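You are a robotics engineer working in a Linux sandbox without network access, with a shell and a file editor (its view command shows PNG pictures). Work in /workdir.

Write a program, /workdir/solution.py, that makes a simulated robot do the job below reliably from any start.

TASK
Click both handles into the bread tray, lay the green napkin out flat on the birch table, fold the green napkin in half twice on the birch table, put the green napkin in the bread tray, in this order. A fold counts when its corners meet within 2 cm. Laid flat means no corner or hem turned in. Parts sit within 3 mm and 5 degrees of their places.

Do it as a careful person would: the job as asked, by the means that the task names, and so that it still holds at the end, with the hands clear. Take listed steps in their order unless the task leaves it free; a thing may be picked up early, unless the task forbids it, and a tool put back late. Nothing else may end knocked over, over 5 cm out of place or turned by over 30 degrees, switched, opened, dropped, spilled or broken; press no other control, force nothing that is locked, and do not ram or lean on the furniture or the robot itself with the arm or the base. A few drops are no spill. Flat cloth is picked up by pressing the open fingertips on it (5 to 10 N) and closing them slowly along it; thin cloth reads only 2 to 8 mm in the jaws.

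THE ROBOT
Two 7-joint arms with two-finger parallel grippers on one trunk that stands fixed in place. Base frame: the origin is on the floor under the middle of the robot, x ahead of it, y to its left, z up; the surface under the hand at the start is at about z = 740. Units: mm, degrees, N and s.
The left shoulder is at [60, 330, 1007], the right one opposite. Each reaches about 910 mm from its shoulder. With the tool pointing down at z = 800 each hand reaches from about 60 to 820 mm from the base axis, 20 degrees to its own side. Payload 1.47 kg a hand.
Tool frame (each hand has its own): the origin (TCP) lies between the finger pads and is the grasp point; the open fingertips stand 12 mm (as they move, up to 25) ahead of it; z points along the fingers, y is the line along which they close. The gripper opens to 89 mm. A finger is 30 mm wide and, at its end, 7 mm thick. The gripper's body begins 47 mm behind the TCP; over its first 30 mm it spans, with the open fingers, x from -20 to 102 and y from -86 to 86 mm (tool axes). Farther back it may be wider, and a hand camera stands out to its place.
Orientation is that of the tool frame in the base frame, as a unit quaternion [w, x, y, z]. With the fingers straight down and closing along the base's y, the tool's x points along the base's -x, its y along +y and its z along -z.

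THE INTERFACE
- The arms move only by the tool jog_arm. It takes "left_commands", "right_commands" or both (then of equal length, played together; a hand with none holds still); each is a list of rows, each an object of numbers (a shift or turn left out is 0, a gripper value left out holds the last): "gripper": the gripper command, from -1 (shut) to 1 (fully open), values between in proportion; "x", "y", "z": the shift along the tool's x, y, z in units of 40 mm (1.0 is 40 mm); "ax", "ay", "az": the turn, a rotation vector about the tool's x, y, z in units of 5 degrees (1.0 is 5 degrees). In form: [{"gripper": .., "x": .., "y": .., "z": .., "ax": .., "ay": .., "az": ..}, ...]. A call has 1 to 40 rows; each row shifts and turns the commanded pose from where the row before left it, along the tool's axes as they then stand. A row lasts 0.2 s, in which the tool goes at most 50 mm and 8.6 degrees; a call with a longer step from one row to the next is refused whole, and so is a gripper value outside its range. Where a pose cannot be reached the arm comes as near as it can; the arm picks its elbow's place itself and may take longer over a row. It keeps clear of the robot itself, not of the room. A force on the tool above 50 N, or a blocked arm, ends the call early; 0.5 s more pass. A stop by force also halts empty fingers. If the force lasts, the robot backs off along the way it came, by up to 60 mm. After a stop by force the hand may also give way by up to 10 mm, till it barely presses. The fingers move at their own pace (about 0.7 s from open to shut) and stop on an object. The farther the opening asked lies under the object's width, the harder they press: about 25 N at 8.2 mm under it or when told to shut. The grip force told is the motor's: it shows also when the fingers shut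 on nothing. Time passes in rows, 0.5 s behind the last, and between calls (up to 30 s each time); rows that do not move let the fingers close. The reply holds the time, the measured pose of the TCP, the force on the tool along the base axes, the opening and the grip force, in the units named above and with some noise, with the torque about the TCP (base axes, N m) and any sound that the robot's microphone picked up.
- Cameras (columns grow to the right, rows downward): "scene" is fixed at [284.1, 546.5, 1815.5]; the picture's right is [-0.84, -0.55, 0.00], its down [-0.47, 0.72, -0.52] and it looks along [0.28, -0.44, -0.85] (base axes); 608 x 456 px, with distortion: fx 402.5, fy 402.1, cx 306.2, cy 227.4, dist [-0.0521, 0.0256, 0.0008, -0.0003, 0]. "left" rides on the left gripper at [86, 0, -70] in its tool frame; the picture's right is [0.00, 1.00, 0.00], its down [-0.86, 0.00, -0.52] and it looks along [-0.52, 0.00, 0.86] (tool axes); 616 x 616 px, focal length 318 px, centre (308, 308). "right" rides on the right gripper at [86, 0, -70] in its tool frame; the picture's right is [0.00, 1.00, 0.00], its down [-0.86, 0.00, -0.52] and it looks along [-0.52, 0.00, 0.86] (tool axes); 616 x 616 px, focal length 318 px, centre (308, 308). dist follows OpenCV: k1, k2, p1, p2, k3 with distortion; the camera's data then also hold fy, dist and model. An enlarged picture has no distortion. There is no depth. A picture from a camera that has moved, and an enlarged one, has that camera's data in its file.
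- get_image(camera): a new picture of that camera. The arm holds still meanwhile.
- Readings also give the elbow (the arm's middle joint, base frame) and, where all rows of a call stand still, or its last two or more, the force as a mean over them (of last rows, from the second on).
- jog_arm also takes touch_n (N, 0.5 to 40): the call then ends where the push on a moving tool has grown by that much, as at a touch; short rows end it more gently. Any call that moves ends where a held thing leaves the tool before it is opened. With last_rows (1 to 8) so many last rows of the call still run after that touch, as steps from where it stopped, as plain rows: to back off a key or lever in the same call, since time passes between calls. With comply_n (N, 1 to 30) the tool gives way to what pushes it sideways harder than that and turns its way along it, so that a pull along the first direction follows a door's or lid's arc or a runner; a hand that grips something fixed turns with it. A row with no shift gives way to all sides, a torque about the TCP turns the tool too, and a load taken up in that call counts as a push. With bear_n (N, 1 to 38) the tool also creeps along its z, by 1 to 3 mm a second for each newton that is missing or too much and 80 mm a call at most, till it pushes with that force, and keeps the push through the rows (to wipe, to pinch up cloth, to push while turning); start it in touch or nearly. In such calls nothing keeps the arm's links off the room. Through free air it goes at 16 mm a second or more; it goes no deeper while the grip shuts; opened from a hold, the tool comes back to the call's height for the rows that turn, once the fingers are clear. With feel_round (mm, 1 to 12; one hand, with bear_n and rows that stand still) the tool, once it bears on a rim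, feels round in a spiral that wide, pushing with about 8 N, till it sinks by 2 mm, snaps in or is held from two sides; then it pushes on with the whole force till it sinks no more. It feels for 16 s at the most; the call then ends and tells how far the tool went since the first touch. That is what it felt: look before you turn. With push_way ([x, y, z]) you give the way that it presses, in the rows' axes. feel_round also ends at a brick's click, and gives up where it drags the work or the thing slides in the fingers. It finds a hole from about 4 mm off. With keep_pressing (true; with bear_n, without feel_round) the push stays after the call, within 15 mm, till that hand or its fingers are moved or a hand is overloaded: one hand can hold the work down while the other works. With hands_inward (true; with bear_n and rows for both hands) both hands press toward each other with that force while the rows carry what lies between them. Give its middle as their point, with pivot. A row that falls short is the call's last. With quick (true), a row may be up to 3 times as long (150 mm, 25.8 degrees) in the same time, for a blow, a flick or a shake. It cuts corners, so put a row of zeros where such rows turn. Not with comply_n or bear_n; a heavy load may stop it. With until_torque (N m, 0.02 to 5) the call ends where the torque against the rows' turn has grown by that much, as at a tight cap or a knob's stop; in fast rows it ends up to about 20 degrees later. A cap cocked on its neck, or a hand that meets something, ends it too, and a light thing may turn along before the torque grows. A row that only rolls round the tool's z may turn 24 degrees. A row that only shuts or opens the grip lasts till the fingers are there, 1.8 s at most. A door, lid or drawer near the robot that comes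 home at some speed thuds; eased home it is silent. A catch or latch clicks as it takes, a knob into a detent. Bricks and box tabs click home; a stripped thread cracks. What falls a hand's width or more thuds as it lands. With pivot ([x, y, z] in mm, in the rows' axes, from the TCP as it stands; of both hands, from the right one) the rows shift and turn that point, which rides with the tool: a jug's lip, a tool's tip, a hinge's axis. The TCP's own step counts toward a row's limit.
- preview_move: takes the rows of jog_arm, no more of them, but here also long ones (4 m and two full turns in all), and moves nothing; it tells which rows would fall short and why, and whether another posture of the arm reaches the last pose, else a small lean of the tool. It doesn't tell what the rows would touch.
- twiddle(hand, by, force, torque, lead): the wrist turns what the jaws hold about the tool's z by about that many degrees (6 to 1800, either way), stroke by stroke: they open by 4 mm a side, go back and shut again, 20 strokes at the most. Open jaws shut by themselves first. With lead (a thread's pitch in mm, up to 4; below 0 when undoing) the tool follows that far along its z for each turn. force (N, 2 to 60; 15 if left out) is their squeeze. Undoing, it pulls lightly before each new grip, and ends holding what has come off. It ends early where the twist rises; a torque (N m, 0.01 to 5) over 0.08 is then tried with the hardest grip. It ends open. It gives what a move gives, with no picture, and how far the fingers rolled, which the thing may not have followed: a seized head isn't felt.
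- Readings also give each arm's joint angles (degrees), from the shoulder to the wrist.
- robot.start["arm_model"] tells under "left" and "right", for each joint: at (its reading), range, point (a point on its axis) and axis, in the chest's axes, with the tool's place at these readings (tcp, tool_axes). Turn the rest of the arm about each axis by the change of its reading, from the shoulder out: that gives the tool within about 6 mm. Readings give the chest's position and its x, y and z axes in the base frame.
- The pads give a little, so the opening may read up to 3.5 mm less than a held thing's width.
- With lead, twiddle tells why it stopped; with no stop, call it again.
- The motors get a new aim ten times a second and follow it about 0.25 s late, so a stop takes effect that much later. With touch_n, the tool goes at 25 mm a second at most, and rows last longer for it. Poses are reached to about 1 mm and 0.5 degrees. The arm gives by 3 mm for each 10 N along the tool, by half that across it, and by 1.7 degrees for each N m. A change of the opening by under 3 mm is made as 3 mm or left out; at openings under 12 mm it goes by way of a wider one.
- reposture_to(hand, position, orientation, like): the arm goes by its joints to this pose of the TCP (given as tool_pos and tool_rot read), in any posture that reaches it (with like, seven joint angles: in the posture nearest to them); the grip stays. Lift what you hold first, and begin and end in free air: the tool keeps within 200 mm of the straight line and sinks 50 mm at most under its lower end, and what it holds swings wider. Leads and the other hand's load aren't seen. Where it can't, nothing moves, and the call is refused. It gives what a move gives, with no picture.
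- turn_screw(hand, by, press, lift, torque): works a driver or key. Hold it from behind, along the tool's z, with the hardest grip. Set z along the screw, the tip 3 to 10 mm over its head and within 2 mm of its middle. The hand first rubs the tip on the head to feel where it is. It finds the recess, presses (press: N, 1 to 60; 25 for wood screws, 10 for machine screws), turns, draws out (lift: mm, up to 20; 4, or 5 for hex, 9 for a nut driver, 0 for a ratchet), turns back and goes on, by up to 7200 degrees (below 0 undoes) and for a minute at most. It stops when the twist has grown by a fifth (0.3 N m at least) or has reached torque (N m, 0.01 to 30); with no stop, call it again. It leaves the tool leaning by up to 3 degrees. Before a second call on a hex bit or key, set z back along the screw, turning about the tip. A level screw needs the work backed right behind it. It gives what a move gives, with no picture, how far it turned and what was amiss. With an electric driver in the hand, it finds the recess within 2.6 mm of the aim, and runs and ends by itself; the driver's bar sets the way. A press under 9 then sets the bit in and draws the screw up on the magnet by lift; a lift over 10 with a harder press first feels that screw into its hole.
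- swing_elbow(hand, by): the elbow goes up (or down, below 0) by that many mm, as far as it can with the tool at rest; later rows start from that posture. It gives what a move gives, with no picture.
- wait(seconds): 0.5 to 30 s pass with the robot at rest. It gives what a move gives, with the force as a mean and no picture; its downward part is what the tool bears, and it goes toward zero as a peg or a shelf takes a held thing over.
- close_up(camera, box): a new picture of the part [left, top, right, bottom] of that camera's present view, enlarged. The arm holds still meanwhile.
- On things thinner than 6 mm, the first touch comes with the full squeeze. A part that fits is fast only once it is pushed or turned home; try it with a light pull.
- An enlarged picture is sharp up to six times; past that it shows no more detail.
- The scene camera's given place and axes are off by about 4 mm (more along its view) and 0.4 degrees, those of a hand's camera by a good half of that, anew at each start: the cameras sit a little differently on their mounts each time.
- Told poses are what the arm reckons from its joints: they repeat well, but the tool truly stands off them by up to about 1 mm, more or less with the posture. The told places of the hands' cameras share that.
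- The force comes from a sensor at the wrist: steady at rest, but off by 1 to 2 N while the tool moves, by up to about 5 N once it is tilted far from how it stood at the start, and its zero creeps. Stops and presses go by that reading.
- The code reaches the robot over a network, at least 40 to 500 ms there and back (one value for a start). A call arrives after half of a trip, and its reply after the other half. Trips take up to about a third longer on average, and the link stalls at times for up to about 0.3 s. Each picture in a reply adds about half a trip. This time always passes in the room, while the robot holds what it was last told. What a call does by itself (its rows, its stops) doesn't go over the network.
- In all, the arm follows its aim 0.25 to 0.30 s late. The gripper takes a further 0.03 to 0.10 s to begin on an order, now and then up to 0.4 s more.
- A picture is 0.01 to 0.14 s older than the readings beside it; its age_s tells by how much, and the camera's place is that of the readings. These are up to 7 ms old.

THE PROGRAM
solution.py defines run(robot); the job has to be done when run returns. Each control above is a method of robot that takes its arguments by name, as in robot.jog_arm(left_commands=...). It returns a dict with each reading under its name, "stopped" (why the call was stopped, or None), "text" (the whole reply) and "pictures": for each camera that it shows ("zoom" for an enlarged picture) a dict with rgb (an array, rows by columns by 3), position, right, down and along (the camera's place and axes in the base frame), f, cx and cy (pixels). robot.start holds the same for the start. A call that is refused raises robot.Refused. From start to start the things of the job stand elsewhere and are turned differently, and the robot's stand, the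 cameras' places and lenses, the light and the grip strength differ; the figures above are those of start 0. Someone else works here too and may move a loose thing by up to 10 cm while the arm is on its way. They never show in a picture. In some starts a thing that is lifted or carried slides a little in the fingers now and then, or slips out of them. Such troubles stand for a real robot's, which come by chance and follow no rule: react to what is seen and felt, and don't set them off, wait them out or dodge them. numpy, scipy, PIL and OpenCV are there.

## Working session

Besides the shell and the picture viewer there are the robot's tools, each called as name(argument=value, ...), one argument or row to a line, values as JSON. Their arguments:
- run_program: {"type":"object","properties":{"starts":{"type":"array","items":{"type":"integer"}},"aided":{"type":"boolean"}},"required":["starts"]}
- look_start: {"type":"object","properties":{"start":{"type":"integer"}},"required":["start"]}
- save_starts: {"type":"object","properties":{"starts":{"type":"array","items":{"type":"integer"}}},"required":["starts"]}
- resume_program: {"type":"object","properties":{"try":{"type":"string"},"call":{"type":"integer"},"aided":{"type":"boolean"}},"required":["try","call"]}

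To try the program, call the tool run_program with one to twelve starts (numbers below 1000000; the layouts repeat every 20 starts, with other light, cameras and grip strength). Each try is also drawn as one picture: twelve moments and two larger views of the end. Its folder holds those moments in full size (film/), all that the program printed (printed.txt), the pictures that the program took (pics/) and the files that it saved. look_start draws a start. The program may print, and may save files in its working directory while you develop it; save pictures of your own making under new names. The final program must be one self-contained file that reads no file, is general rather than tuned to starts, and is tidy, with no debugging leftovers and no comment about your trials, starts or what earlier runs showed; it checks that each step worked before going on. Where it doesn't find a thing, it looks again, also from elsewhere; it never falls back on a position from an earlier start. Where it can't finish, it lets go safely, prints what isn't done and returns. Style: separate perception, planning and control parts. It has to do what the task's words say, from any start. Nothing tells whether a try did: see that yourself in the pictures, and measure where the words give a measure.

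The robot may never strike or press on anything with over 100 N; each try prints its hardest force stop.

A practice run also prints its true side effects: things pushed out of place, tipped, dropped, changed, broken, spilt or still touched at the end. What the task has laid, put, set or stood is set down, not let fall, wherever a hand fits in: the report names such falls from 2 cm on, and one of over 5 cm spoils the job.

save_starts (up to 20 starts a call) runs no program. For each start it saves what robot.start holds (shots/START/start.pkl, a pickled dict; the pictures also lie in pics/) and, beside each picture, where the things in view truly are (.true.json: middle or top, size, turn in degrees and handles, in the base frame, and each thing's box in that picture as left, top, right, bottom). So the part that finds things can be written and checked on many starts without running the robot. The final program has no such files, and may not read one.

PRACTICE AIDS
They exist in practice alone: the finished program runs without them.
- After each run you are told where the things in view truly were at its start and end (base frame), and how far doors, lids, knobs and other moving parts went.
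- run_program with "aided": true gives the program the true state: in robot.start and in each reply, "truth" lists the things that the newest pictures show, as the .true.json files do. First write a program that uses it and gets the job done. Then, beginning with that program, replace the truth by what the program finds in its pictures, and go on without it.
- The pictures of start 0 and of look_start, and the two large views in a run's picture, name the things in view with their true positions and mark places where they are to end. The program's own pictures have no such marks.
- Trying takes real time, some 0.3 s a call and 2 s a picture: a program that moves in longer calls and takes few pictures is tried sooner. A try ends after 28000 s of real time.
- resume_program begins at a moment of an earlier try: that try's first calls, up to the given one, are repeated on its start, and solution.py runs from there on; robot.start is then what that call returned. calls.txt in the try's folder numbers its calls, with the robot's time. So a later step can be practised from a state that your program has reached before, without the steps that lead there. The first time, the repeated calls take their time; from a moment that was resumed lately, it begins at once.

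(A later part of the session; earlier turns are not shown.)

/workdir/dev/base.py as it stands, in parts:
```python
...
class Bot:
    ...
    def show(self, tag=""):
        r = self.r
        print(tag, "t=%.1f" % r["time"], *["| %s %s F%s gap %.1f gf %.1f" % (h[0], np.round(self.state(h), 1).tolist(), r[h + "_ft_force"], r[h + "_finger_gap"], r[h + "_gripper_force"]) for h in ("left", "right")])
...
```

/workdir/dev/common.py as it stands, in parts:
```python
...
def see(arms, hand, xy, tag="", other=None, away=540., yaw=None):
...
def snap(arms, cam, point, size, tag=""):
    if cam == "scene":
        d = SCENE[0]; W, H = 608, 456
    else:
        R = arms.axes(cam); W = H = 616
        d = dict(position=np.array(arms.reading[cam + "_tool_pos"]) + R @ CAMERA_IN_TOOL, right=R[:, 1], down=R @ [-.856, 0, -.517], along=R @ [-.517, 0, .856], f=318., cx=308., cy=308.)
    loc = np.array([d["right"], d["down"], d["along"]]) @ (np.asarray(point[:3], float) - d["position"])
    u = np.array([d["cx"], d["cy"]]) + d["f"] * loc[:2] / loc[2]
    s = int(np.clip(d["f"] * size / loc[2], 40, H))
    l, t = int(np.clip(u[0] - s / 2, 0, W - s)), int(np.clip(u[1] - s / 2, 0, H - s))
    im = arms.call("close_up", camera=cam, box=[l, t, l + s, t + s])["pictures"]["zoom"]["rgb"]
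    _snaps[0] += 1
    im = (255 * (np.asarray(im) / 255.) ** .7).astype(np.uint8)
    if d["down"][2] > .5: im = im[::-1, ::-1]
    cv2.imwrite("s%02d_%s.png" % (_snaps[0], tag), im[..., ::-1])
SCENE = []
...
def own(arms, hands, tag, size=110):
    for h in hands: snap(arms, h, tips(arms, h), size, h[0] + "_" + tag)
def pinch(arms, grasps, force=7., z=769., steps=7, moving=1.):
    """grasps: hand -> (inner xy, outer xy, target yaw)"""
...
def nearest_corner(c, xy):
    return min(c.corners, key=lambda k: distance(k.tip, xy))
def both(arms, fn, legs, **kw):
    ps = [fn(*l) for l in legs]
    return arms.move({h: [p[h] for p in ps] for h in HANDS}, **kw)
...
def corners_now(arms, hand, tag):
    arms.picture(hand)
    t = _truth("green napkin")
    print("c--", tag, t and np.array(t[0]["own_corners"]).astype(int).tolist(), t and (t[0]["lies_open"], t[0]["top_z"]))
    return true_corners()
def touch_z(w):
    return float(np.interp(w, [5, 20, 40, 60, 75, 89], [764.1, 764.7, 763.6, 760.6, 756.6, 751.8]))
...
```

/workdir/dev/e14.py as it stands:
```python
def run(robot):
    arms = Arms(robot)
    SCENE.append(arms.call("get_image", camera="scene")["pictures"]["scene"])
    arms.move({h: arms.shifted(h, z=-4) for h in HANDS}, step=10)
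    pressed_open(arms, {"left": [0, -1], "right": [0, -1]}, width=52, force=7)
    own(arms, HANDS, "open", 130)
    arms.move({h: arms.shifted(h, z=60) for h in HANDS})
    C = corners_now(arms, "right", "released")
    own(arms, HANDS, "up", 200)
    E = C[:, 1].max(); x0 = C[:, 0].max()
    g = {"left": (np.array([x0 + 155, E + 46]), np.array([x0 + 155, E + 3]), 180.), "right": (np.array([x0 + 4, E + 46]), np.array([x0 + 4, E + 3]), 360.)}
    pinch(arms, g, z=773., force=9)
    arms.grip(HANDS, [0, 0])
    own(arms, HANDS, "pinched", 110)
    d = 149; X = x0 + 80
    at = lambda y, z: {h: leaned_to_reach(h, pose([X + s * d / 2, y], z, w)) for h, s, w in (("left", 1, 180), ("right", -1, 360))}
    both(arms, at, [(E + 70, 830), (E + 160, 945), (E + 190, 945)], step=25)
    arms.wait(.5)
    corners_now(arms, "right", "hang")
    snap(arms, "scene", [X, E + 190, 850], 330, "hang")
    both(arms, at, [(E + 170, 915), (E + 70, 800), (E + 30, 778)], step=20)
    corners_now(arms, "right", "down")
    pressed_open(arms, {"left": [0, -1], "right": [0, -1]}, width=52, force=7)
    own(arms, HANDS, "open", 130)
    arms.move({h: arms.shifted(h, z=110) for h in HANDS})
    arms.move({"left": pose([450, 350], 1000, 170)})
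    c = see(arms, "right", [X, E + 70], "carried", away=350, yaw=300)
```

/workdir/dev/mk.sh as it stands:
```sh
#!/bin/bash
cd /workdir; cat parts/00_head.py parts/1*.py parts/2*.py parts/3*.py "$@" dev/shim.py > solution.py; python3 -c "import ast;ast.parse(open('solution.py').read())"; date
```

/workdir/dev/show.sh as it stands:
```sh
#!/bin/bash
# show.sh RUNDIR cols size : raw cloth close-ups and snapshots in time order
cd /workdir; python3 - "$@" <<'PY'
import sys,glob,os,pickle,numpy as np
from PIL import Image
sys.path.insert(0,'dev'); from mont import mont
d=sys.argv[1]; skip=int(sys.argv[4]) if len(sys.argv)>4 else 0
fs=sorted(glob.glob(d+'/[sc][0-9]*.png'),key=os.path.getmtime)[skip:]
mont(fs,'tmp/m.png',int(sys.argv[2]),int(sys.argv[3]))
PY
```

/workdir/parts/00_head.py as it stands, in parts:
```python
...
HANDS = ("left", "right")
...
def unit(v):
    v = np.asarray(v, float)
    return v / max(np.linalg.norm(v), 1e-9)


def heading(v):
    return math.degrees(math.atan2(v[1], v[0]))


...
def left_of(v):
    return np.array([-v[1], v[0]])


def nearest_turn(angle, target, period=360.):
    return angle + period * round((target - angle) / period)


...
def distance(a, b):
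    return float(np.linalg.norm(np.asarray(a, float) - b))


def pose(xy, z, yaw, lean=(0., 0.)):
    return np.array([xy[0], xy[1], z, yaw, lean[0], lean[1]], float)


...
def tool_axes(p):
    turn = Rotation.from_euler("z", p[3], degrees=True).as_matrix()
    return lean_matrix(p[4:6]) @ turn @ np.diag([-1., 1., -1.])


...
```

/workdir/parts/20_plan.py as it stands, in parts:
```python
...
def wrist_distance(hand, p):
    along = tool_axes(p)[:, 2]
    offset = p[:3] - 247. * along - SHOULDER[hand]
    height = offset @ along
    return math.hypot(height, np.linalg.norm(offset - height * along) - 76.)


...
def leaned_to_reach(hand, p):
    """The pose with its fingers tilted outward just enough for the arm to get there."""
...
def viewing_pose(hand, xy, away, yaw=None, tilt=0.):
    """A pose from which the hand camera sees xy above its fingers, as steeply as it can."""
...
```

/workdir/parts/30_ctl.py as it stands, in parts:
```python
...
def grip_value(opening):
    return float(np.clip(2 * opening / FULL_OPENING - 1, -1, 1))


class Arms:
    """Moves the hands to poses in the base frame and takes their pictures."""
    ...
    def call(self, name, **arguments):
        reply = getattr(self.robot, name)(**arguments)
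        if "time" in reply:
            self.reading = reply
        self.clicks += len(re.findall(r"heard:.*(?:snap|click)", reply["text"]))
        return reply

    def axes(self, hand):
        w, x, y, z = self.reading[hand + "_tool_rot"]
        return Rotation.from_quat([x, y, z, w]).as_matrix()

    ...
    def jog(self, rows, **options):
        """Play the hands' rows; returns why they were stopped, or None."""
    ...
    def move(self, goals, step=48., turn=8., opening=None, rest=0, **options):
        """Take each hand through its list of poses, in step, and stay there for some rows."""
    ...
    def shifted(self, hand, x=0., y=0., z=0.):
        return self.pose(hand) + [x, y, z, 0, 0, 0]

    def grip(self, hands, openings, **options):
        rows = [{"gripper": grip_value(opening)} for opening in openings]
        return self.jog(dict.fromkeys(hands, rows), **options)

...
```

resume_program(
  try="016_start4",
  call=91,
  aided=true,
)

```text
start 4: the program ran to its end; ended at 219 s after 31 calls; force stops 0; side effects: none; picture: runs/022_start4/film.png
truly, at the start (base frame, mm): bread tray middle [387.0, -450.0, 756.0], turned -91.0 degrees; brass handle middle [566.0, -495.0, 779.0], turned -180.0 degrees; brass handle middle [566.0, -375.0, 779.0], turned -180.0 degrees; green napkin middle [505.0, 253.0, 759.0], its own corners [[422.0, 191.0, 741.0], [448.0, 275.0, 740.0], [449.0, 277.0, 776.0], [655.0, 212.0, 741.0]], 26% lying open; birch table top [596.0, -380.0, 740.0], turned -90.0 degrees; bread tray top [387.0, -450.0, 748.0], turned -91.0 degrees; handle block middle [566.0, -435.0, 753.0], turned -90.0 degrees
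truly, at the end (base frame, mm): bread tray middle [387.0, -450.0, 756.0], turned -91.0 degrees; brass handle middle [566.0, -495.0, 779.0], turned -180.0 degrees; brass handle middle [566.0, -375.0, 779.0], turned -180.0 degrees; green napkin middle [467.0, 57.0, 749.0], its own corners [[436.0, 85.0, 742.0], [364.0, 28.0, 741.0], [396.0, 33.0, 741.0], [401.0, 27.0, 741.0]], 25% lying open; birch table top [596.0, -380.0, 740.0], turned -90.0 degrees
real 210 s;
```

```bash
cd /workdir; dev/show.sh runs/022_start4 4 420; grep -E "#|^c" runs/022_start4/log.txt | cut -c1-230
```

```text
    #2 t=178.1 jog_arm  | l [529.4, -45.0, 778.2, 180.3, -0.2, -0.2] F[-1.8, 1.5, 5.2] g2.0/28 | r [372.2, -43.4, 775.3, 359.8, 0.1, -0.1] F[1.7, -0.5, 1.6] g2.9/8
    #3 t=180.3 jog_arm {'bear_n': 7, 'keep_pressing': True} | l [529.2, -45.6, 776.6, 180.2, -0.3, -0.3] F[-2.3, 1.5, 6.1] g2.0/28 | r [372.5, -43.3, 768.1, 359.8, 0.2, -0.0] F[1.6, -0.8, 2.8] g2.9/9
    #4 t=183.1 jog_arm  | l [529.5, -68.6, 770.7, 180.3, -0.2, -0.3] F[-0.2, 0.0, 0.1] g51.9/0 | r [371.7, -64.5, 765.4, 360.2, 0.2, 0.6] F[-0.7, 0.9, 7.4] g52.8/2
    #7 t=185.3 jog_arm  | l [529.2, -68.5, 830.2, 180.3, -0.2, -0.3] F[-0.3, 0.0, 0.0] g51.9/0 | r [371.7, -66.3, 822.6, 360.1, 0.0, 0.0] F[0.1, -0.3, 0.3] g51.9/0
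c-- released [[372, -42, 741], [362, -61, 744], [365, -72, 741], [374, -87, 741]] (0.25, 770.0)
    #11 t=188.6 jog_arm  | l [528.7, -17.2, 790.4, 179.8, 0.2, 0.1] F[-0.2, -0.2, 0.0] g43.2/0 | r [378.3, -17.6, 789.8, 360.1, 0.0, 0.0] F[0.2, -0.3, 0.4] g43.2/0
    #12 t=189.9 jog_arm  | l [529.4, -18.0, 772.8, 180.3, 0.1, 0.1] F[0.0, -0.3, 0.5] g43.2/0 | r [378.0, -17.1, 773.4, 359.7, -0.1, -0.1] F[0.2, -0.3, 0.7] g43.2/0
    #13 t=194.0 jog_arm {'bear_n': 9} | l [530.5, 0.6, 767.6, 180.1, 0.3, -0.5] F[-0.5, -2.9, 9.2] g8.4/11 | r [380.2, 3.7, 768.7, 359.5, 0.5, 0.1] F[1.3, -2.6, 8.1] g10.7/26
    #14 t=195.3 jog_arm  | l [530.5, 0.6, 767.6, 180.1, 0.3, -0.5] F[-0.6, -2.7, 9.2] g8.4/10 | r [380.2, 3.7, 768.7, 359.5, 0.5, 0.1] F[1.3, -2.7, 8.1] g10.7/26
    #17 t=199.5 jog_arm  | l [527.7, 148.9, 940.1, 179.9, -0.3, 0.3] F[-0.1, -0.2, -0.2] g2.0/28 | r [378.1, 148.4, 940.6, 360.3, -0.7, -0.0] F[0.9, -0.4, 0.4] g10.7/26
    #18 t=200.8 wait {'seconds': 0.5} | l [528.3, 150.5, 940.1, 180.0, -0.3, 0.5] F[0.1, -0.0, -0.2] g2.0/28 | r [378.0, 148.4, 940.4, 360.3, -0.8, -0.0] F[0.5, -0.2, 0.2] g10.7/26
c-- hang [[442, 85, 767], [359, 145, 875], [396, 33, 741], [402, 28, 741]] (0.19, 930.0)
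    #21 t=205.2 jog_arm  | l [528.8, -12.3, 778.6, 180.0, 0.0, 0.2] F[0.0, 0.6, 2.5] g2.0/27 | r [380.0, -12.3, 778.5, 359.8, 0.1, 0.1] F[0.0, -0.5, 0.0] g10.4/26
c-- down [[436, 84, 742], [363, 24, 748], [396, 33, 741], [400, 27, 741]] (0.24, 772.0)
    #23 t=207.9 jog_arm {'bear_n': 7, 'keep_pressing': True} | l [529.2, -12.8, 777.5, 180.0, 0.1, 0.2] F[-0.2, 1.4, 5.7] g2.0/28 | r [381.3, -11.1, 767.0, 359.8, 0.1, 0.3] F[-0.3, -1.0, 3.5] g10.4/25
    #24 t=210.7 jog_arm  | l [528.7, -35.3, 770.7, 179.9, -0.1, 0.3] F[-0.1, 0.0, -0.2] g52.5/0 | r [381.0, -33.1, 764.1, 359.9, 0.5, 0.5] F[-0.0, 0.8, 5.6] g51.9/2
    #27 t=213.2 jog_arm  | l [528.0, -35.2, 881.4, 179.9, 0.2, -0.0] F[0.0, -0.4, -0.3] g52.5/0 | r [380.4, -34.5, 871.1, 359.9, 0.5, -0.1] F[-0.1, -0.2, 0.2] g51.6/0
    #28 t=215.9 jog_arm  | l [450.0, 350.0, 999.9, 170.2, -0.0, -0.3] F[-0.5, -0.3, -0.1] g52.5/0
    #29 t=218.4 jog_arm  | r [486.2, -27.6, 999.4, 300.1, -7.7, 12.8] F[0.1, -0.3, 0.3] g88.4/0
c01 carried area 0.25 true [[436, 85, 742], [364, 28, 741], [396, 33, 741], [401, 27, 741]] 0.25
```

View /workdir/tmp/m.png

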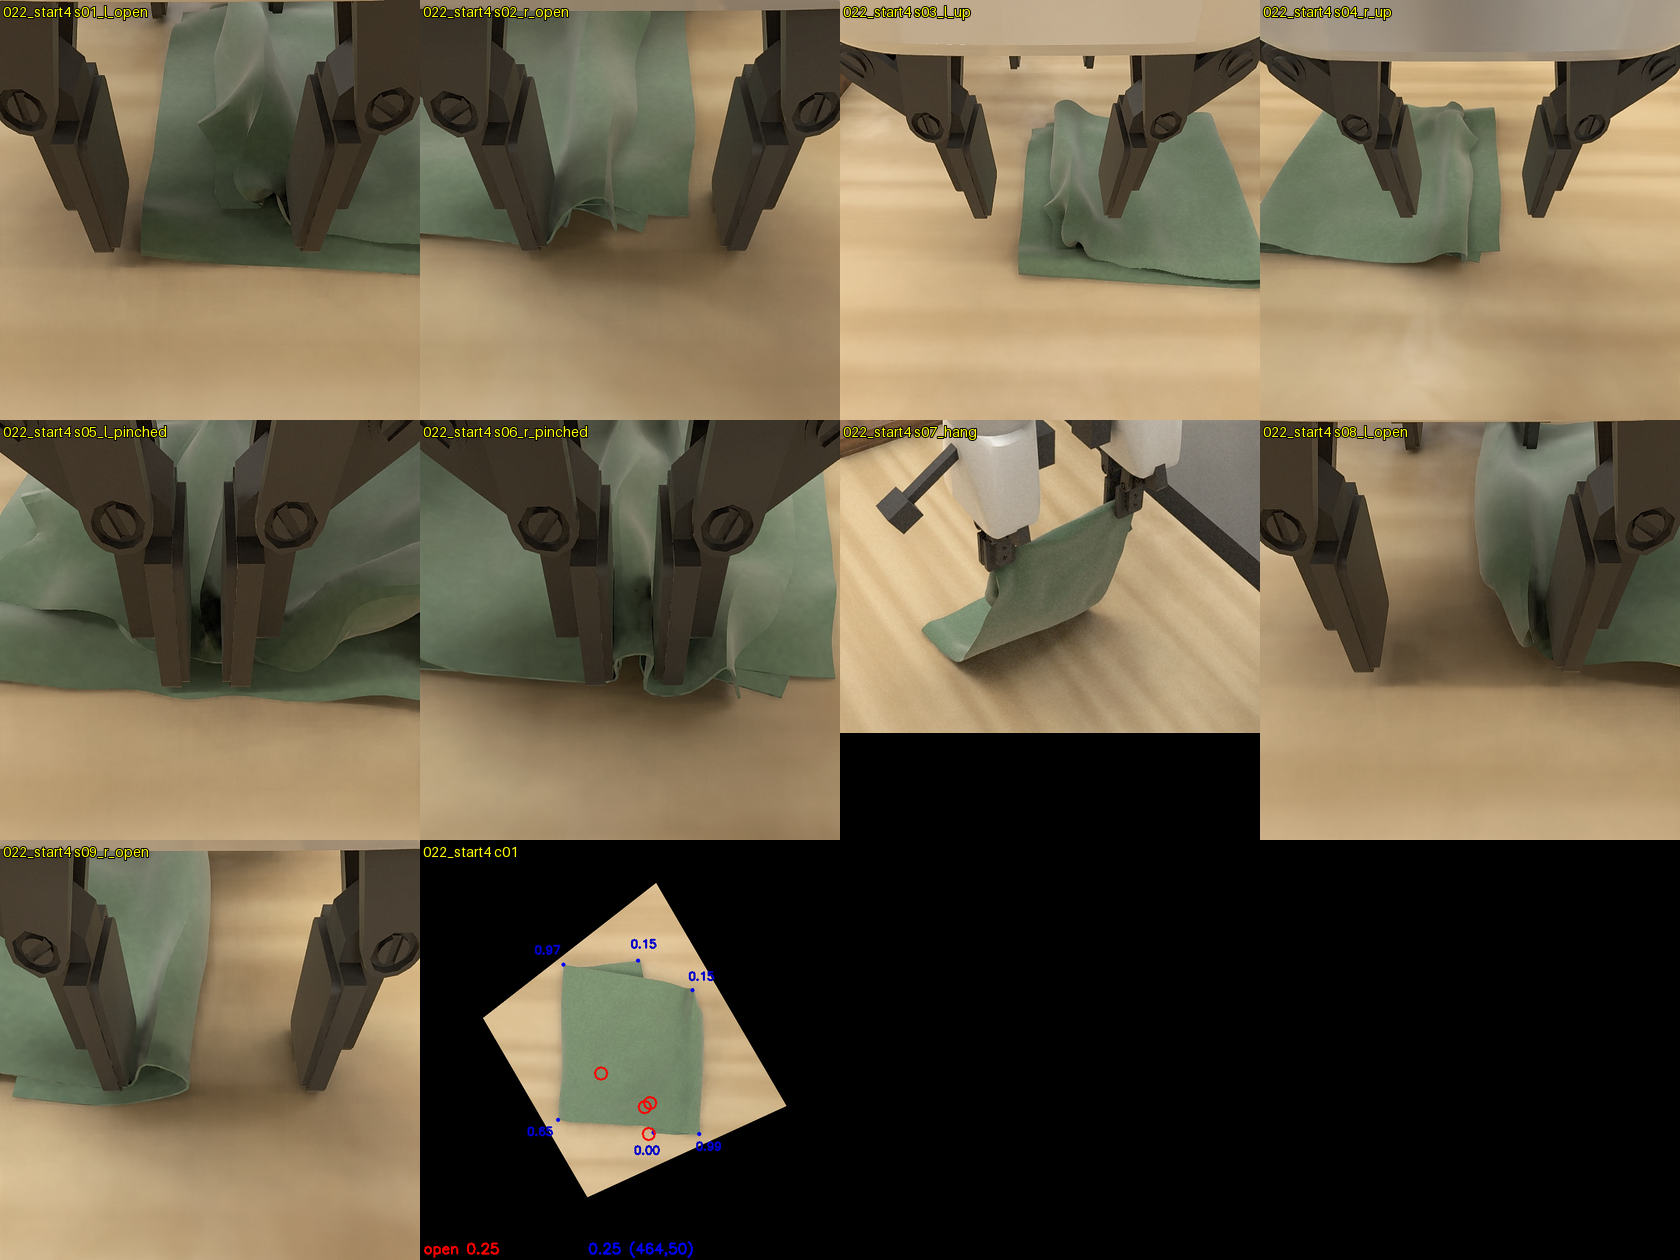

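```bash
cd /workdir; cat >> dev/common.py <<'EOF'
def smooth_open(arms, outs, width=60., force=6., step=6.):
    hands = list(outs)
    arms.jog({h: [{}] * 8 for h in hands}, bear_n=force)
    def rows(ws):
        out = {}
        for h, o in outs.items():
            s = 0 if o is None else np.sign(arms.axes(h)[:2, 1] @ o)
            out[h] = [{"gripper": grip_value(b), "y": float(s * (b - a) / 2 / 40), "z": float((touch_z(a) - touch_z(b)) / 40)} for a, b in zip(ws[:-1], ws[1:])] + [{}] * 2
        return out
    arms.jog(rows([3., 9.]))
    r = rows(np.linspace(9, width, int(width / step)))
    arms.jog({h: [{}] * 6 + r[h] for h in r}, bear_n=force)
def edge_pinch(arms, grasps, thick=5., force=7., steps=7):
    """grasps: hand -> (inner xy on the stack, outer xy on the table, target yaw); the tool leans so that both fingers touch."""
    P = {}; W = {}
    for h, (a, b, t) in grasps.items():
        W[h] = w = distance(a, b)
        lean = unit(a - b) * math.degrees(math.atan2(thick, w + 7))
        p = pose((a + b) / 2, touch_z(w) + thick / 2, nearest_turn(heading(b - a) + 90, t, 180), lean)
        p[:2] -= 24 * tool_axes(p)[:2, 2]
        P[h] = p
    arms.move({h: [p + [0, 0, 80, 0, 0, 0], p + [0, 0, 25, 0, 0, 0]] for h, p in P.items()}, opening=W)
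    arms.move({h: p + [0, 0, 4, 0, 0, 0] for h, p in P.items()}, step=12)
    rows = {}
    for h, (a, b, _) in grasps.items():
        s = np.sign(arms.axes(h)[:2, 1] @ (a - b))
        ws = np.linspace(W[h], 0, steps + 1)
        rows[h] = [{}] * 7 + [{"gripper": grip_value(w), "y": float(s * W[h] / 2 / steps / 40), "z": float((touch_z(v) - touch_z(w) + thick / 2 / steps) / 40)} for v, w in zip(ws[:-1], ws[1:])] + [{}]
    arms.jog(rows, bear_n=force)
EOF
cat > dev/e15.py <<'EOF'
def run(robot):
    arms = Arms(robot)
    SCENE.append(arms.call("get_image", camera="scene")["pictures"]["scene"])
    arms.move({"left": pose([570, 30], 950, 180), "right": pose([400, -220], 950, 360)})
    E = -131; tail = 18; w = 38
    g = {"left": (np.array([571., E + tail + w]), np.array([571., E + tail]), 180.), "right": (np.array([420., E + tail + w]), np.array([420., E + tail]), 360.)}
    assert not pinch(arms, g, z=770.5)
    own(arms, HANDS, "pinched", 130)
    d = 150; X = 450
    at = lambda y, z: {h: leaned_to_reach(h, pose([X + s * d / 2, y], z, w)) for h, s, w in (("left", 1, 180), ("right", -1, 360))}
    both(arms, at, [(-70, 850), (-20, 1090), (-150, 1095)], step=36)
    both(arms, at, [(-90, 1065), (130, 850), (180, 820)], step=30)
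    both(arms, at, [(150, 870), (80, 895), (30, 875)], step=25)
    C = corners_now(arms, "right", "over")
    y = (C[2, 1] + C[3, 1]) / 2 + tail + w
    both(arms, at, [(y + 20, 800), (y, 777)], step=15)
    own(arms, HANDS, "down", 130)
    smooth_open(arms, {"left": [0, -1], "right": [0, -1]})
    own(arms, HANDS, "open", 130)
    arms.move({h: arms.shifted(h, z=110) for h in HANDS})
    arms.move({"left": pose([450, 350], 1000, 170)})
    c = see(arms, "right", [X, y + 30], "fold2", away=350, yaw=300)
    far, near = nearest_corner(c, c.middle + [90, 90]).tip, nearest_corner(c, c.middle + [-90, 90]).tip
    u = unit(far - near); o = left_of(u)
    print("spine", far, near)
    g = {"left": (far - 12 * u - 40 * o, far - 12 * u + 6 * o, 180.), "right": (near + 12 * u - 40 * o, near + 12 * u + 6 * o, 360.)}
    e = (far[1] + near[1]) / 2; X = (far[0] + near[0]) / 2; d = distance(far, near) - 24
    arms.move(at(e, 900))
    edge_pinch(arms, g)
    own(arms, HANDS, "pinched", 110)
    both(arms, at, [(e - 70, 830), (e - 140, 940), (e - 180, 940)], step=25)
    corners_now(arms, "right", "hang")
    snap(arms, "scene", [X, e - 180, 850], 330, "hang")
    both(arms, at, [(e - 150, 905), (e - 60, 810), (e - 20, 778)], step=20)
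    arms.grip(HANDS, [15, 30])
    own(arms, HANDS, "open", 130)
    arms.move({h: arms.shifted(h, z=110) for h in HANDS})
    arms.move({"left": pose([450, 350], 1000, 170)})
    c = see(arms, "right", [X, e - 70], "carried", away=350, yaw=300)
EOF
dev/mk.sh dev/common.py dev/e15.py
```

```text
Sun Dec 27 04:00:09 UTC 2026
```

resume_program(
  try="014_start4",
  call=72,
  aided=true,
)

```text
start 4: the program ran to its end; ended at 218 s after 42 calls; force stops 0; side effects: none; picture: runs/023_start4/film.png
truly, at the start (base frame, mm): bread tray middle [387.0, -450.0, 756.0], turned -91.0 degrees; brass handle middle [566.0, -495.0, 779.0], turned -180.0 degrees; brass handle middle [566.0, -375.0, 779.0], turned -180.0 degrees; green napkin middle [505.0, 253.0, 759.0], its own corners [[422.0, 191.0, 741.0], [448.0, 275.0, 740.0], [449.0, 277.0, 776.0], [655.0, 212.0, 741.0]], 26% lying open; birch table top [596.0, -380.0, 740.0], turned -90.0 degrees; bread tray top [387.0, -450.0, 748.0], turned -91.0 degrees; handle block middle [566.0, -435.0, 753.0], turned -90.0 degrees
truly, at the end (base frame, mm): bread tray middle [387.0, -450.0, 756.0], turned -91.0 degrees; brass handle middle [566.0, -495.0, 779.0], turned -180.0 degrees; brass handle middle [566.0, -375.0, 779.0], turned -180.0 degrees; green napkin middle [494.0, 3.0, 748.0], its own corners [[434.0, -27.0, 741.0], [379.0, -49.0, 743.0], [378.0, -73.0, 741.0], [574.0, -80.0, 741.0]], 32% lying open; birch table top [596.0, -380.0, 740.0], turned -90.0 degrees
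real 339 s;
```

```bash
cd /workdir; cat > dev/last.sh <<'EOF'
#!/bin/bash
# last.sh cols size [pattern]: montage and log of the newest run
cd /workdir; d=$(ls -d runs/* | tail -1); dev/show.sh $d $1 $2; grep -E "${3:-bear|^c|Error}" $d/log.txt | cut -c1-200; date
EOF
chmod +x dev/last.sh; dev/last.sh 5 380
```

```text
    #5 t=157.5 jog_arm {'bear_n': 7.0} | l [571.1, -77.9, 767.1, 179.9, 0.3, -0.6] F[-1.3, -2.2, 7.1] g1.7/28 | r [421.4, -75.3, 766.7, 360.0, 0.6, 0.3] F[0.4, -2.1, 6.7] g4.3/4
c-- over [[491, 21, 743], [377, 11, 837], [363, -64, 741], [535, -85, 741]] (0.31, 862.0)
    #15 t=176.0 jog_arm {'bear_n': 6.0} | l [525.1, -18.9, 769.0, 180.0, 0.0, 0.2] F[-1.7, 0.6, 3.7] g1.7/28 | r [375.5, -17.9, 770.7, 359.8, 0.0, 0.2] F[1.1, -0.5, 2.6] g2.0/28
    #17 t=181.7 jog_arm {'bear_n': 6.0} | l [525.9, -46.5, 764.2, 180.2, -0.0, 0.6] F[-0.7, 1.6, 5.7] g60.9/2 | r [375.7, -44.6, 762.7, 360.1, 0.2, 0.6] F[-0.2, 0.9, 5.1] g60.9/1
c01 fold2 area 0.32 true [[479, 22, 742], [379, -62, 748], [364, -72, 741], [534, -90, 741]] 0.32
    #28 t=199.7 jog_arm {'bear_n': 7.0} | l [560.0, 35.0, 766.4, 176.1, -0.3, -5.5] F[-0.6, 1.9, 6.3] g5.2/3 | r [378.1, 50.4, 766.0, 356.3, -0.2, -5.3] F[0.7, 1.3, 6.8] g9.6/27
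c-- hang [[478, -86, 808], [376, -114, 787], [378, -110, 763], [571, -98, 751]] (0.09, 937.0)
c02 carried area 0.32 true [[434, -27, 741], [379, -49, 743], [378, -73, 741], [574, -80, 741]] 0.32
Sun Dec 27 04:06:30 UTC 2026
```

View /workdir/tmp/m.png

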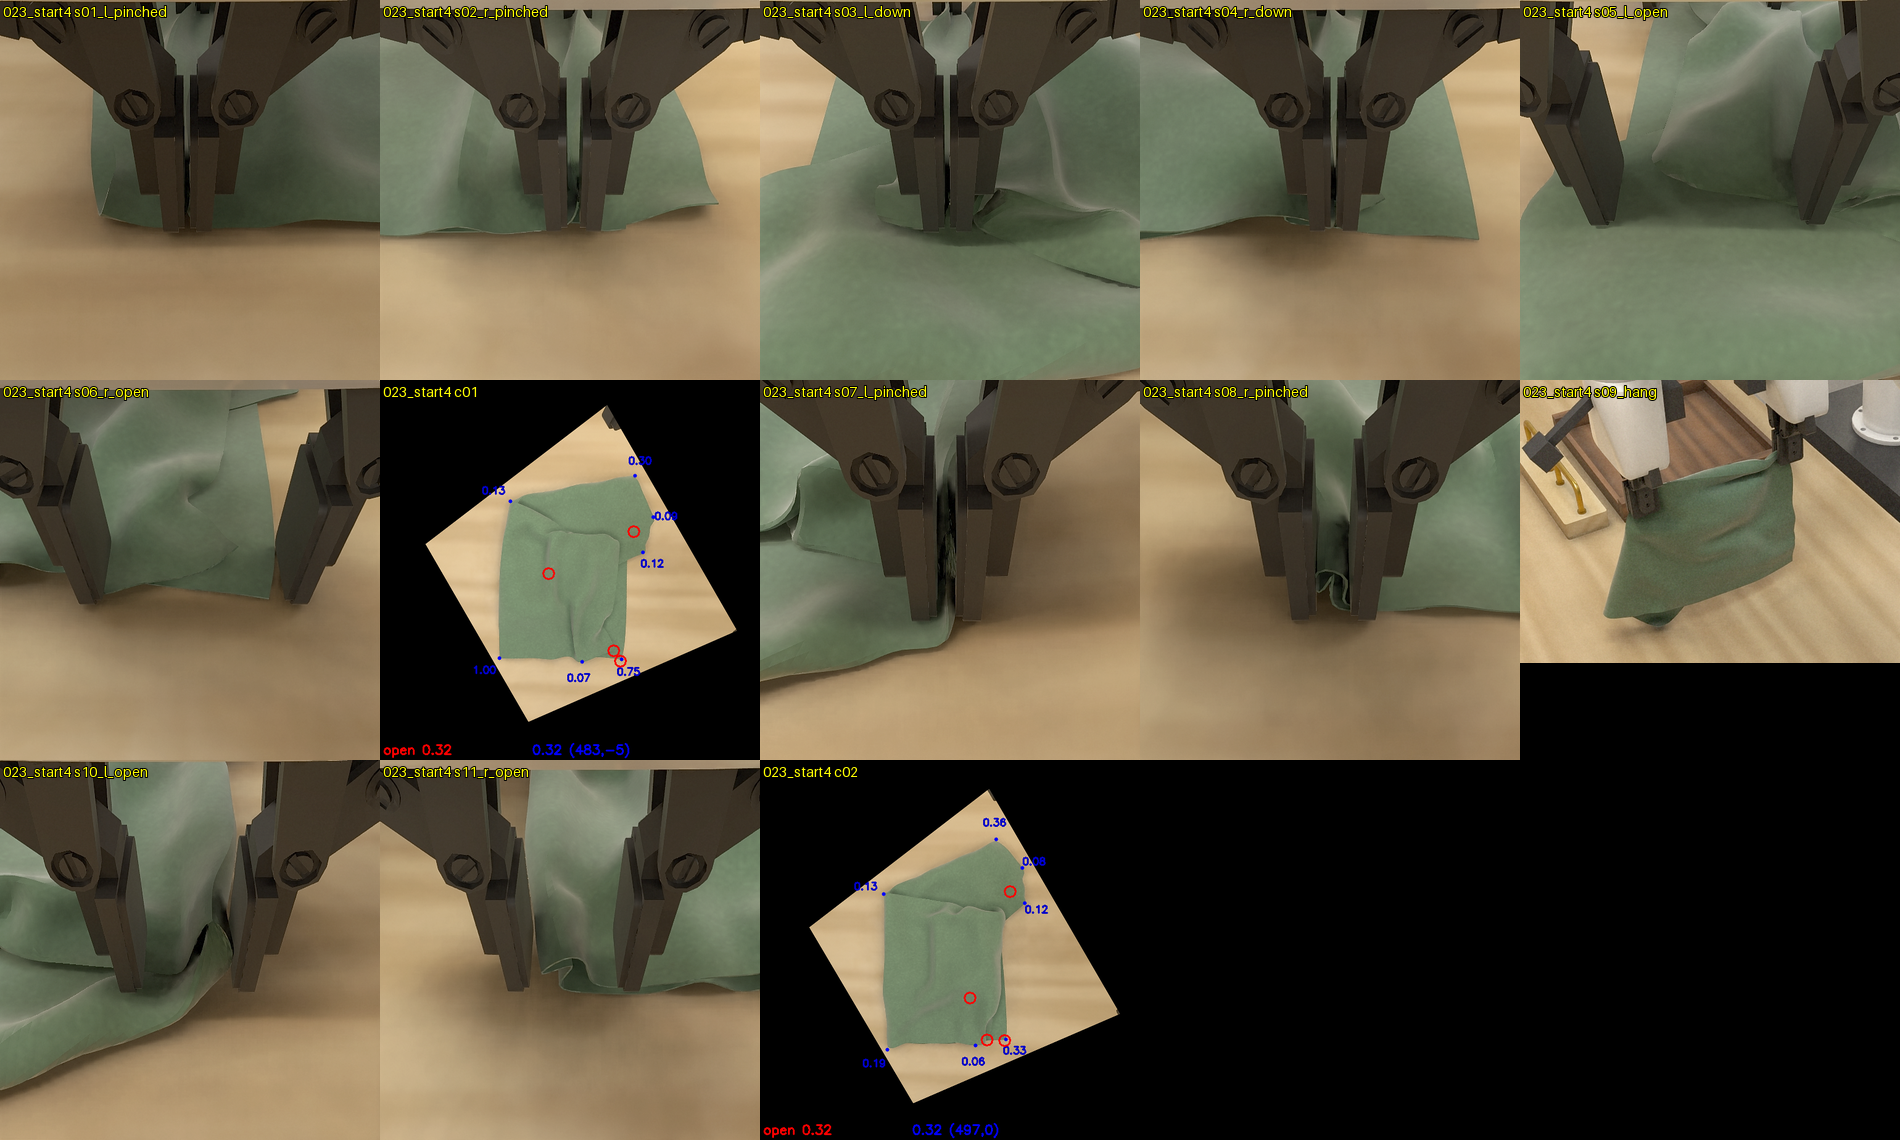

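```bash
cd /workdir; cat > dev/e16.py <<'EOF'
def side_lean(hand, p, way):
    p = p.copy()
    for _ in range(50):
        if wrist_distance(hand, p) <= 640: break
        p[4:6] += way
    return p
def run(robot):
    arms = Arms(robot)
    SCENE.append(arms.call("get_image", camera="scene")["pictures"]["scene"])
    arms.move({"left": pose([570, 185], 950, 180), "right": pose([400, 0], 950, 360)})
    E = 211; depth = 27
    g = {"left": (np.array([571., E - depth]), np.array([571., E + 6]), 180.), "right": (np.array([420., E - depth]), np.array([420., E + 6]), 360.)}
    edge_pinch(arms, g, thick=2., steps=6)
    own(arms, HANDS, "pinched", 100)
    d = 150; X = 495.5
    at = lambda y, z: {h: leaned_to_reach(h, pose([X + s * d / 2, y], z, w)) for h, s, w in (("left", 1, 180), ("right", -1, 360))}
    both(arms, at, [(150, 810), (70, 880), (20, 895), (-50, 865)], step=25)
    C = corners_now(arms, "right", "over")
    y = (C[0, 1] + C[1, 1]) / 2 + 14
    both(arms, at, [(y + 10, 800), (y, 772)], step=15)
    own(arms, HANDS, "down", 100)
    arms.grip(HANDS, [12, 24, 34])
    own(arms, HANDS, "open", 100)
    arms.move({h: arms.shifted(h, z=110) for h in HANDS})
    arms.move({"left": pose([450, 350], 1000, 170)})
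    c = see(arms, "right", [X, y + 70], "fold2", away=350, yaw=220)
    l, r = nearest_corner(c, c.middle + [-90, 90]).tip, nearest_corner(c, c.middle + [-90, -90]).tip
    u = unit(l - r); o = left_of(u)
    print("edge", l, r)
    g = {"left": (l - 13 * u - 30 * o, l - 13 * u + 8 * o, 270.), "right": (r + 13 * u - 30 * o, r + 13 * u + 8 * o, 90.)}
    e = (l[0] + r[0]) / 2; Y = (l[1] + r[1]) / 2; d = distance(l, r) - 27
    at = lambda x, y, z: {h: side_lean(h, pose([x, y + s * d / 2], z, w), [0, -1]) for h, s, w in (("left", 1, 270), ("right", -1, 90))}
    arms.move(at(e, Y, 900))
    edge_pinch(arms, g, thick=4.)
    own(arms, HANDS, "pinched", 100)
    both(arms, at, [(e + 80, Y, 840), (e + 130, Y, 930), (e + 100, Y, 975)], step=25)
    corners_now(arms, "right", "hang")
    TX, TY = 387, -430
    both(arms, at, [(TX + 75, TY, 975)], step=30)
    snap(arms, "scene", [TX + 75, TY, 880], 400, "hang")
    both(arms, at, [(TX + 75, TY, 925), (TX + 50, TY, 895), (TX - 45, TY, 815), (TX - 75, TY, 782)], step=20)
    arms.grip(HANDS, [12, 24, 30])
    own(arms, HANDS, "open", 130)
    arms.move({h: arms.shifted(h, z=110) for h in HANDS})
    arms.move({"left": pose([450, 250], 1000, 200)})
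    arms.move({"right": viewing_pose("right", [TX, TY], 350., 180.)}, opening=89)
    corners_now(arms, "right", "tray")
    snap(arms, "right", [TX, TY, 750], 300, "tray")
EOF
dev/mk.sh dev/common.py dev/e16.py
```

```text
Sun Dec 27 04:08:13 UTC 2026
```

resume_program(
  try="014_start4",
  call=72,
  aided=true,
)

```text
start 4: the program ran to its end; ended at 217 s after 39 calls; force stops 0; side effects: none; picture: runs/024_start4/film.png
truly, at the start (base frame, mm): bread tray middle [387.0, -450.0, 756.0], turned -91.0 degrees; brass handle middle [566.0, -495.0, 779.0], turned -180.0 degrees; brass handle middle [566.0, -375.0, 779.0], turned -180.0 degrees; green napkin middle [505.0, 253.0, 759.0], its own corners [[422.0, 191.0, 741.0], [448.0, 275.0, 740.0], [449.0, 277.0, 776.0], [655.0, 212.0, 741.0]], 26% lying open; birch table top [596.0, -380.0, 740.0], turned -90.0 degrees; bread tray top [387.0, -450.0, 748.0], turned -91.0 degrees; handle block middle [566.0, -435.0, 753.0], turned -90.0 degrees
truly, at the end (base frame, mm): bread tray middle [387.0, -450.0, 756.0], turned -91.0 degrees; brass handle middle [566.0, -495.0, 779.0], turned -180.0 degrees; brass handle middle [566.0, -375.0, 779.0], turned -180.0 degrees; green napkin middle [375.0, -420.0, 758.0], its own corners [[409.0, -384.0, 754.0], [297.0, -499.0, 753.0], [296.0, -523.0, 754.0], [287.0, -511.0, 757.0]], 26% lying open; birch table top [596.0, -380.0, 740.0], turned -90.0 degrees; bread tray top [387.0, -450.0, 748.0], turned -91.0 degrees; handle block middle [566.0, -435.0, 753.0], turned -90.0 degrees
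real 255 s;
```

```bash
cd /workdir; dev/last.sh 5 380 "#|^c|Error" | grep -v " wait" | cut -c1-190 | tail -32
```

```text
    #2 t=150.1 jog_arm  | l [569.0, 185.2, 950.6, 180.1, -0.3, 0.1] F[0.0, -0.1, 0.2] g88.7/0 | r [399.4, -0.1, 949.8, 360.2, -0.0, 0.1] F[0.2, -0.4, 0.4] g44.4/0
    #3 t=153.4 jog_arm  | l [571.4, 202.0, 789.5, 179.9, 0.2, -2.6] F[0.1, -0.1, 0.2] g32.8/0 | r [421.0, 201.6, 789.7, 359.9, -0.1, -3.0] F[0.0, -0.5, 0.5] g33.1/0
    #4 t=154.6 jog_arm  | l [571.0, 201.6, 769.3, 180.0, 0.0, -3.1] F[0.2, -0.3, -0.3] g32.8/0 | r [420.5, 201.2, 768.7, 359.9, -0.1, -3.0] F[0.2, -0.1, 0.4] g33.1/0
    #5 t=158.2 jog_arm {'bear_n': 7.0} | l [571.9, 184.5, 766.2, 180.2, 0.0, -3.1] F[-1.8, 1.6, 6.5] g2.0/28 | r [422.4, 186.4, 766.4, 360.1, 0.5, -2.2] F[2.0, 1.5, 6.2] g4.3/4
    #8 t=163.0 jog_arm  | l [569.3, -49.7, 860.6, 180.0, 0.0, 0.0] F[-0.6, 0.2, 0.0] g2.0/28 | r [418.3, -51.3, 861.6, 359.7, -0.5, -0.7] F[0.5, -0.6, 0.3] g2.0/28
c-- over [[410, -141, 743], [406, -124, 747], [405, -51, 849], [410, -51, 850]] (0.26, 851.0)
    #10 t=165.8 jog_arm  | l [570.4, -119.1, 772.7, 179.9, 0.1, -0.0] F[-1.1, 0.2, 0.6] g2.0/28 | r [420.8, -118.6, 772.6, 360.1, 0.2, 0.0] F[0.7, -0.2, 1.6] g2.0/28
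    #13 t=168.8 jog_arm  | l [570.4, -118.7, 772.3, 179.9, 0.0, -0.0] F[-0.4, 0.0, 0.1] g33.9/0 | r [419.9, -119.0, 772.4, 360.2, 0.1, -0.1] F[-0.0, -0.3, 0.6] g33.9/0
    #16 t=171.3 jog_arm  | l [570.2, -119.1, 883.3, 179.9, 0.1, -0.0] F[-0.1, 0.0, 0.0] g33.9/0 | r [420.5, -119.8, 882.3, 360.2, 0.2, 0.0] F[-0.2, -0.5, 0.2] g33.9/0
    #17 t=174.4 jog_arm  | l [449.8, 349.8, 999.7, 169.9, 0.1, -0.0] F[-0.3, 0.0, -0.3] g33.9/0
    #18 t=178.9 jog_arm  | r [445.8, -90.2, 1000.6, 219.8, 11.5, 9.5] F[0.1, -0.7, 0.1] g88.7/0
c01 fold2 area 0.25 true [[411, -153, 741], [404, -141, 744], [410, -163, 741], [417, -158, 743]] 0.26
    #21 t=184.4 jog_arm  | l [399.8, 2.7, 900.9, 270.0, 0.0, -0.2] F[-0.1, 0.2, -0.2] g33.9/0 | r [400.3, -148.3, 900.0, 90.0, 0.1, 0.1] F[0.0, -0.4, 0.4] g88.7/0
    #22 t=186.0 jog_arm  | l [400.0, 3.9, 790.9, 276.7, 5.0, 0.6] F[-0.2, 0.0, -0.1] g38.0/0 | r [417.6, -147.8, 790.7, 97.0, 4.8, 0.6] F[0.0, -0.4, 0.2] g38.3/0
    #23 t=187.3 jog_arm  | l [400.0, 4.1, 769.8, 276.7, 5.1, 0.7] F[0.2, 0.1, -0.1] g38.0/0 | r [418.6, -146.7, 769.8, 96.9, 5.0, 0.6] F[0.2, -0.4, 0.3] g38.3/0
    #24 t=191.1 jog_arm {'bear_n': 7.0} | l [419.4, 4.7, 768.2, 276.7, 5.0, 0.1] F[-1.4, -1.0, 7.2] g5.2/6 | r [438.5, -143.5, 767.3, 97.1, 5.2, 0.6] F[-1.6, 0.2, 6.5] g4.3/4
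    #27 t=195.2 jog_arm  | l [500.3, 3.5, 970.3, 270.4, -0.0, 0.6] F[-0.4, -0.8, -0.5] g2.3/28 | r [499.1, -150.1, 971.9, 89.8, -0.1, 0.1] F[-0.1, 0.5, 0.0] g2.3/28
c-- hang [[516, 25, 784], [499, -141, 951], [499, -162, 957], [500, -158, 970]] (0.13, 970.0)
    #29 t=199.6 jog_arm  | l [460.6, -353.3, 976.8, 269.8, -0.1, -30.1] F[-0.2, 0.1, -0.5] g2.3/28 | r [462.5, -504.5, 975.8, 89.8, 0.2, -0.4] F[0.0, -0.6, 0.5] g2.3/28
    #31 t=204.7 jog_arm  | l [311.7, -355.0, 782.5, 269.8, 0.1, -4.1] F[0.3, 0.3, -0.2] g2.3/28 | r [310.2, -505.3, 782.8, 89.8, 0.0, 0.3] F[-0.2, -0.1, 0.6] g2.3/28
    #32 t=206.5 jog_arm  | l [311.7, -354.9, 782.1, 269.8, -0.0, -4.1] F[0.1, 0.2, -0.2] g30.4/0 | r [310.3, -505.3, 782.9, 89.8, 0.0, 0.3] F[-0.2, -0.3, 0.4] g30.4/0
    #35 t=209.3 jog_arm  | l [311.0, -353.9, 892.4, 269.8, 0.1, -4.1] F[-0.1, -0.1, -0.4] g30.4/0 | r [310.9, -504.5, 892.8, 89.8, 0.0, 0.3] F[0.0, -0.5, 0.4] g30.4/0
    #36 t=213.2 jog_arm  | l [448.2, 249.9, 1000.1, 200.3, -0.2, -0.2] F[-0.2, 0.0, -0.2] g30.4/0
    #37 t=216.4 jog_arm  | r [322.3, -430.2, 1000.5, 180.3, 15.1, -0.1] F[0.1, -0.4, 0.7] g88.7/0
c-- tray [[409, -384, 754], [297, -499, 753], [296, -523, 754], [287, -511, 757]] (0.26, 779.0)
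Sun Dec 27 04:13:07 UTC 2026
```

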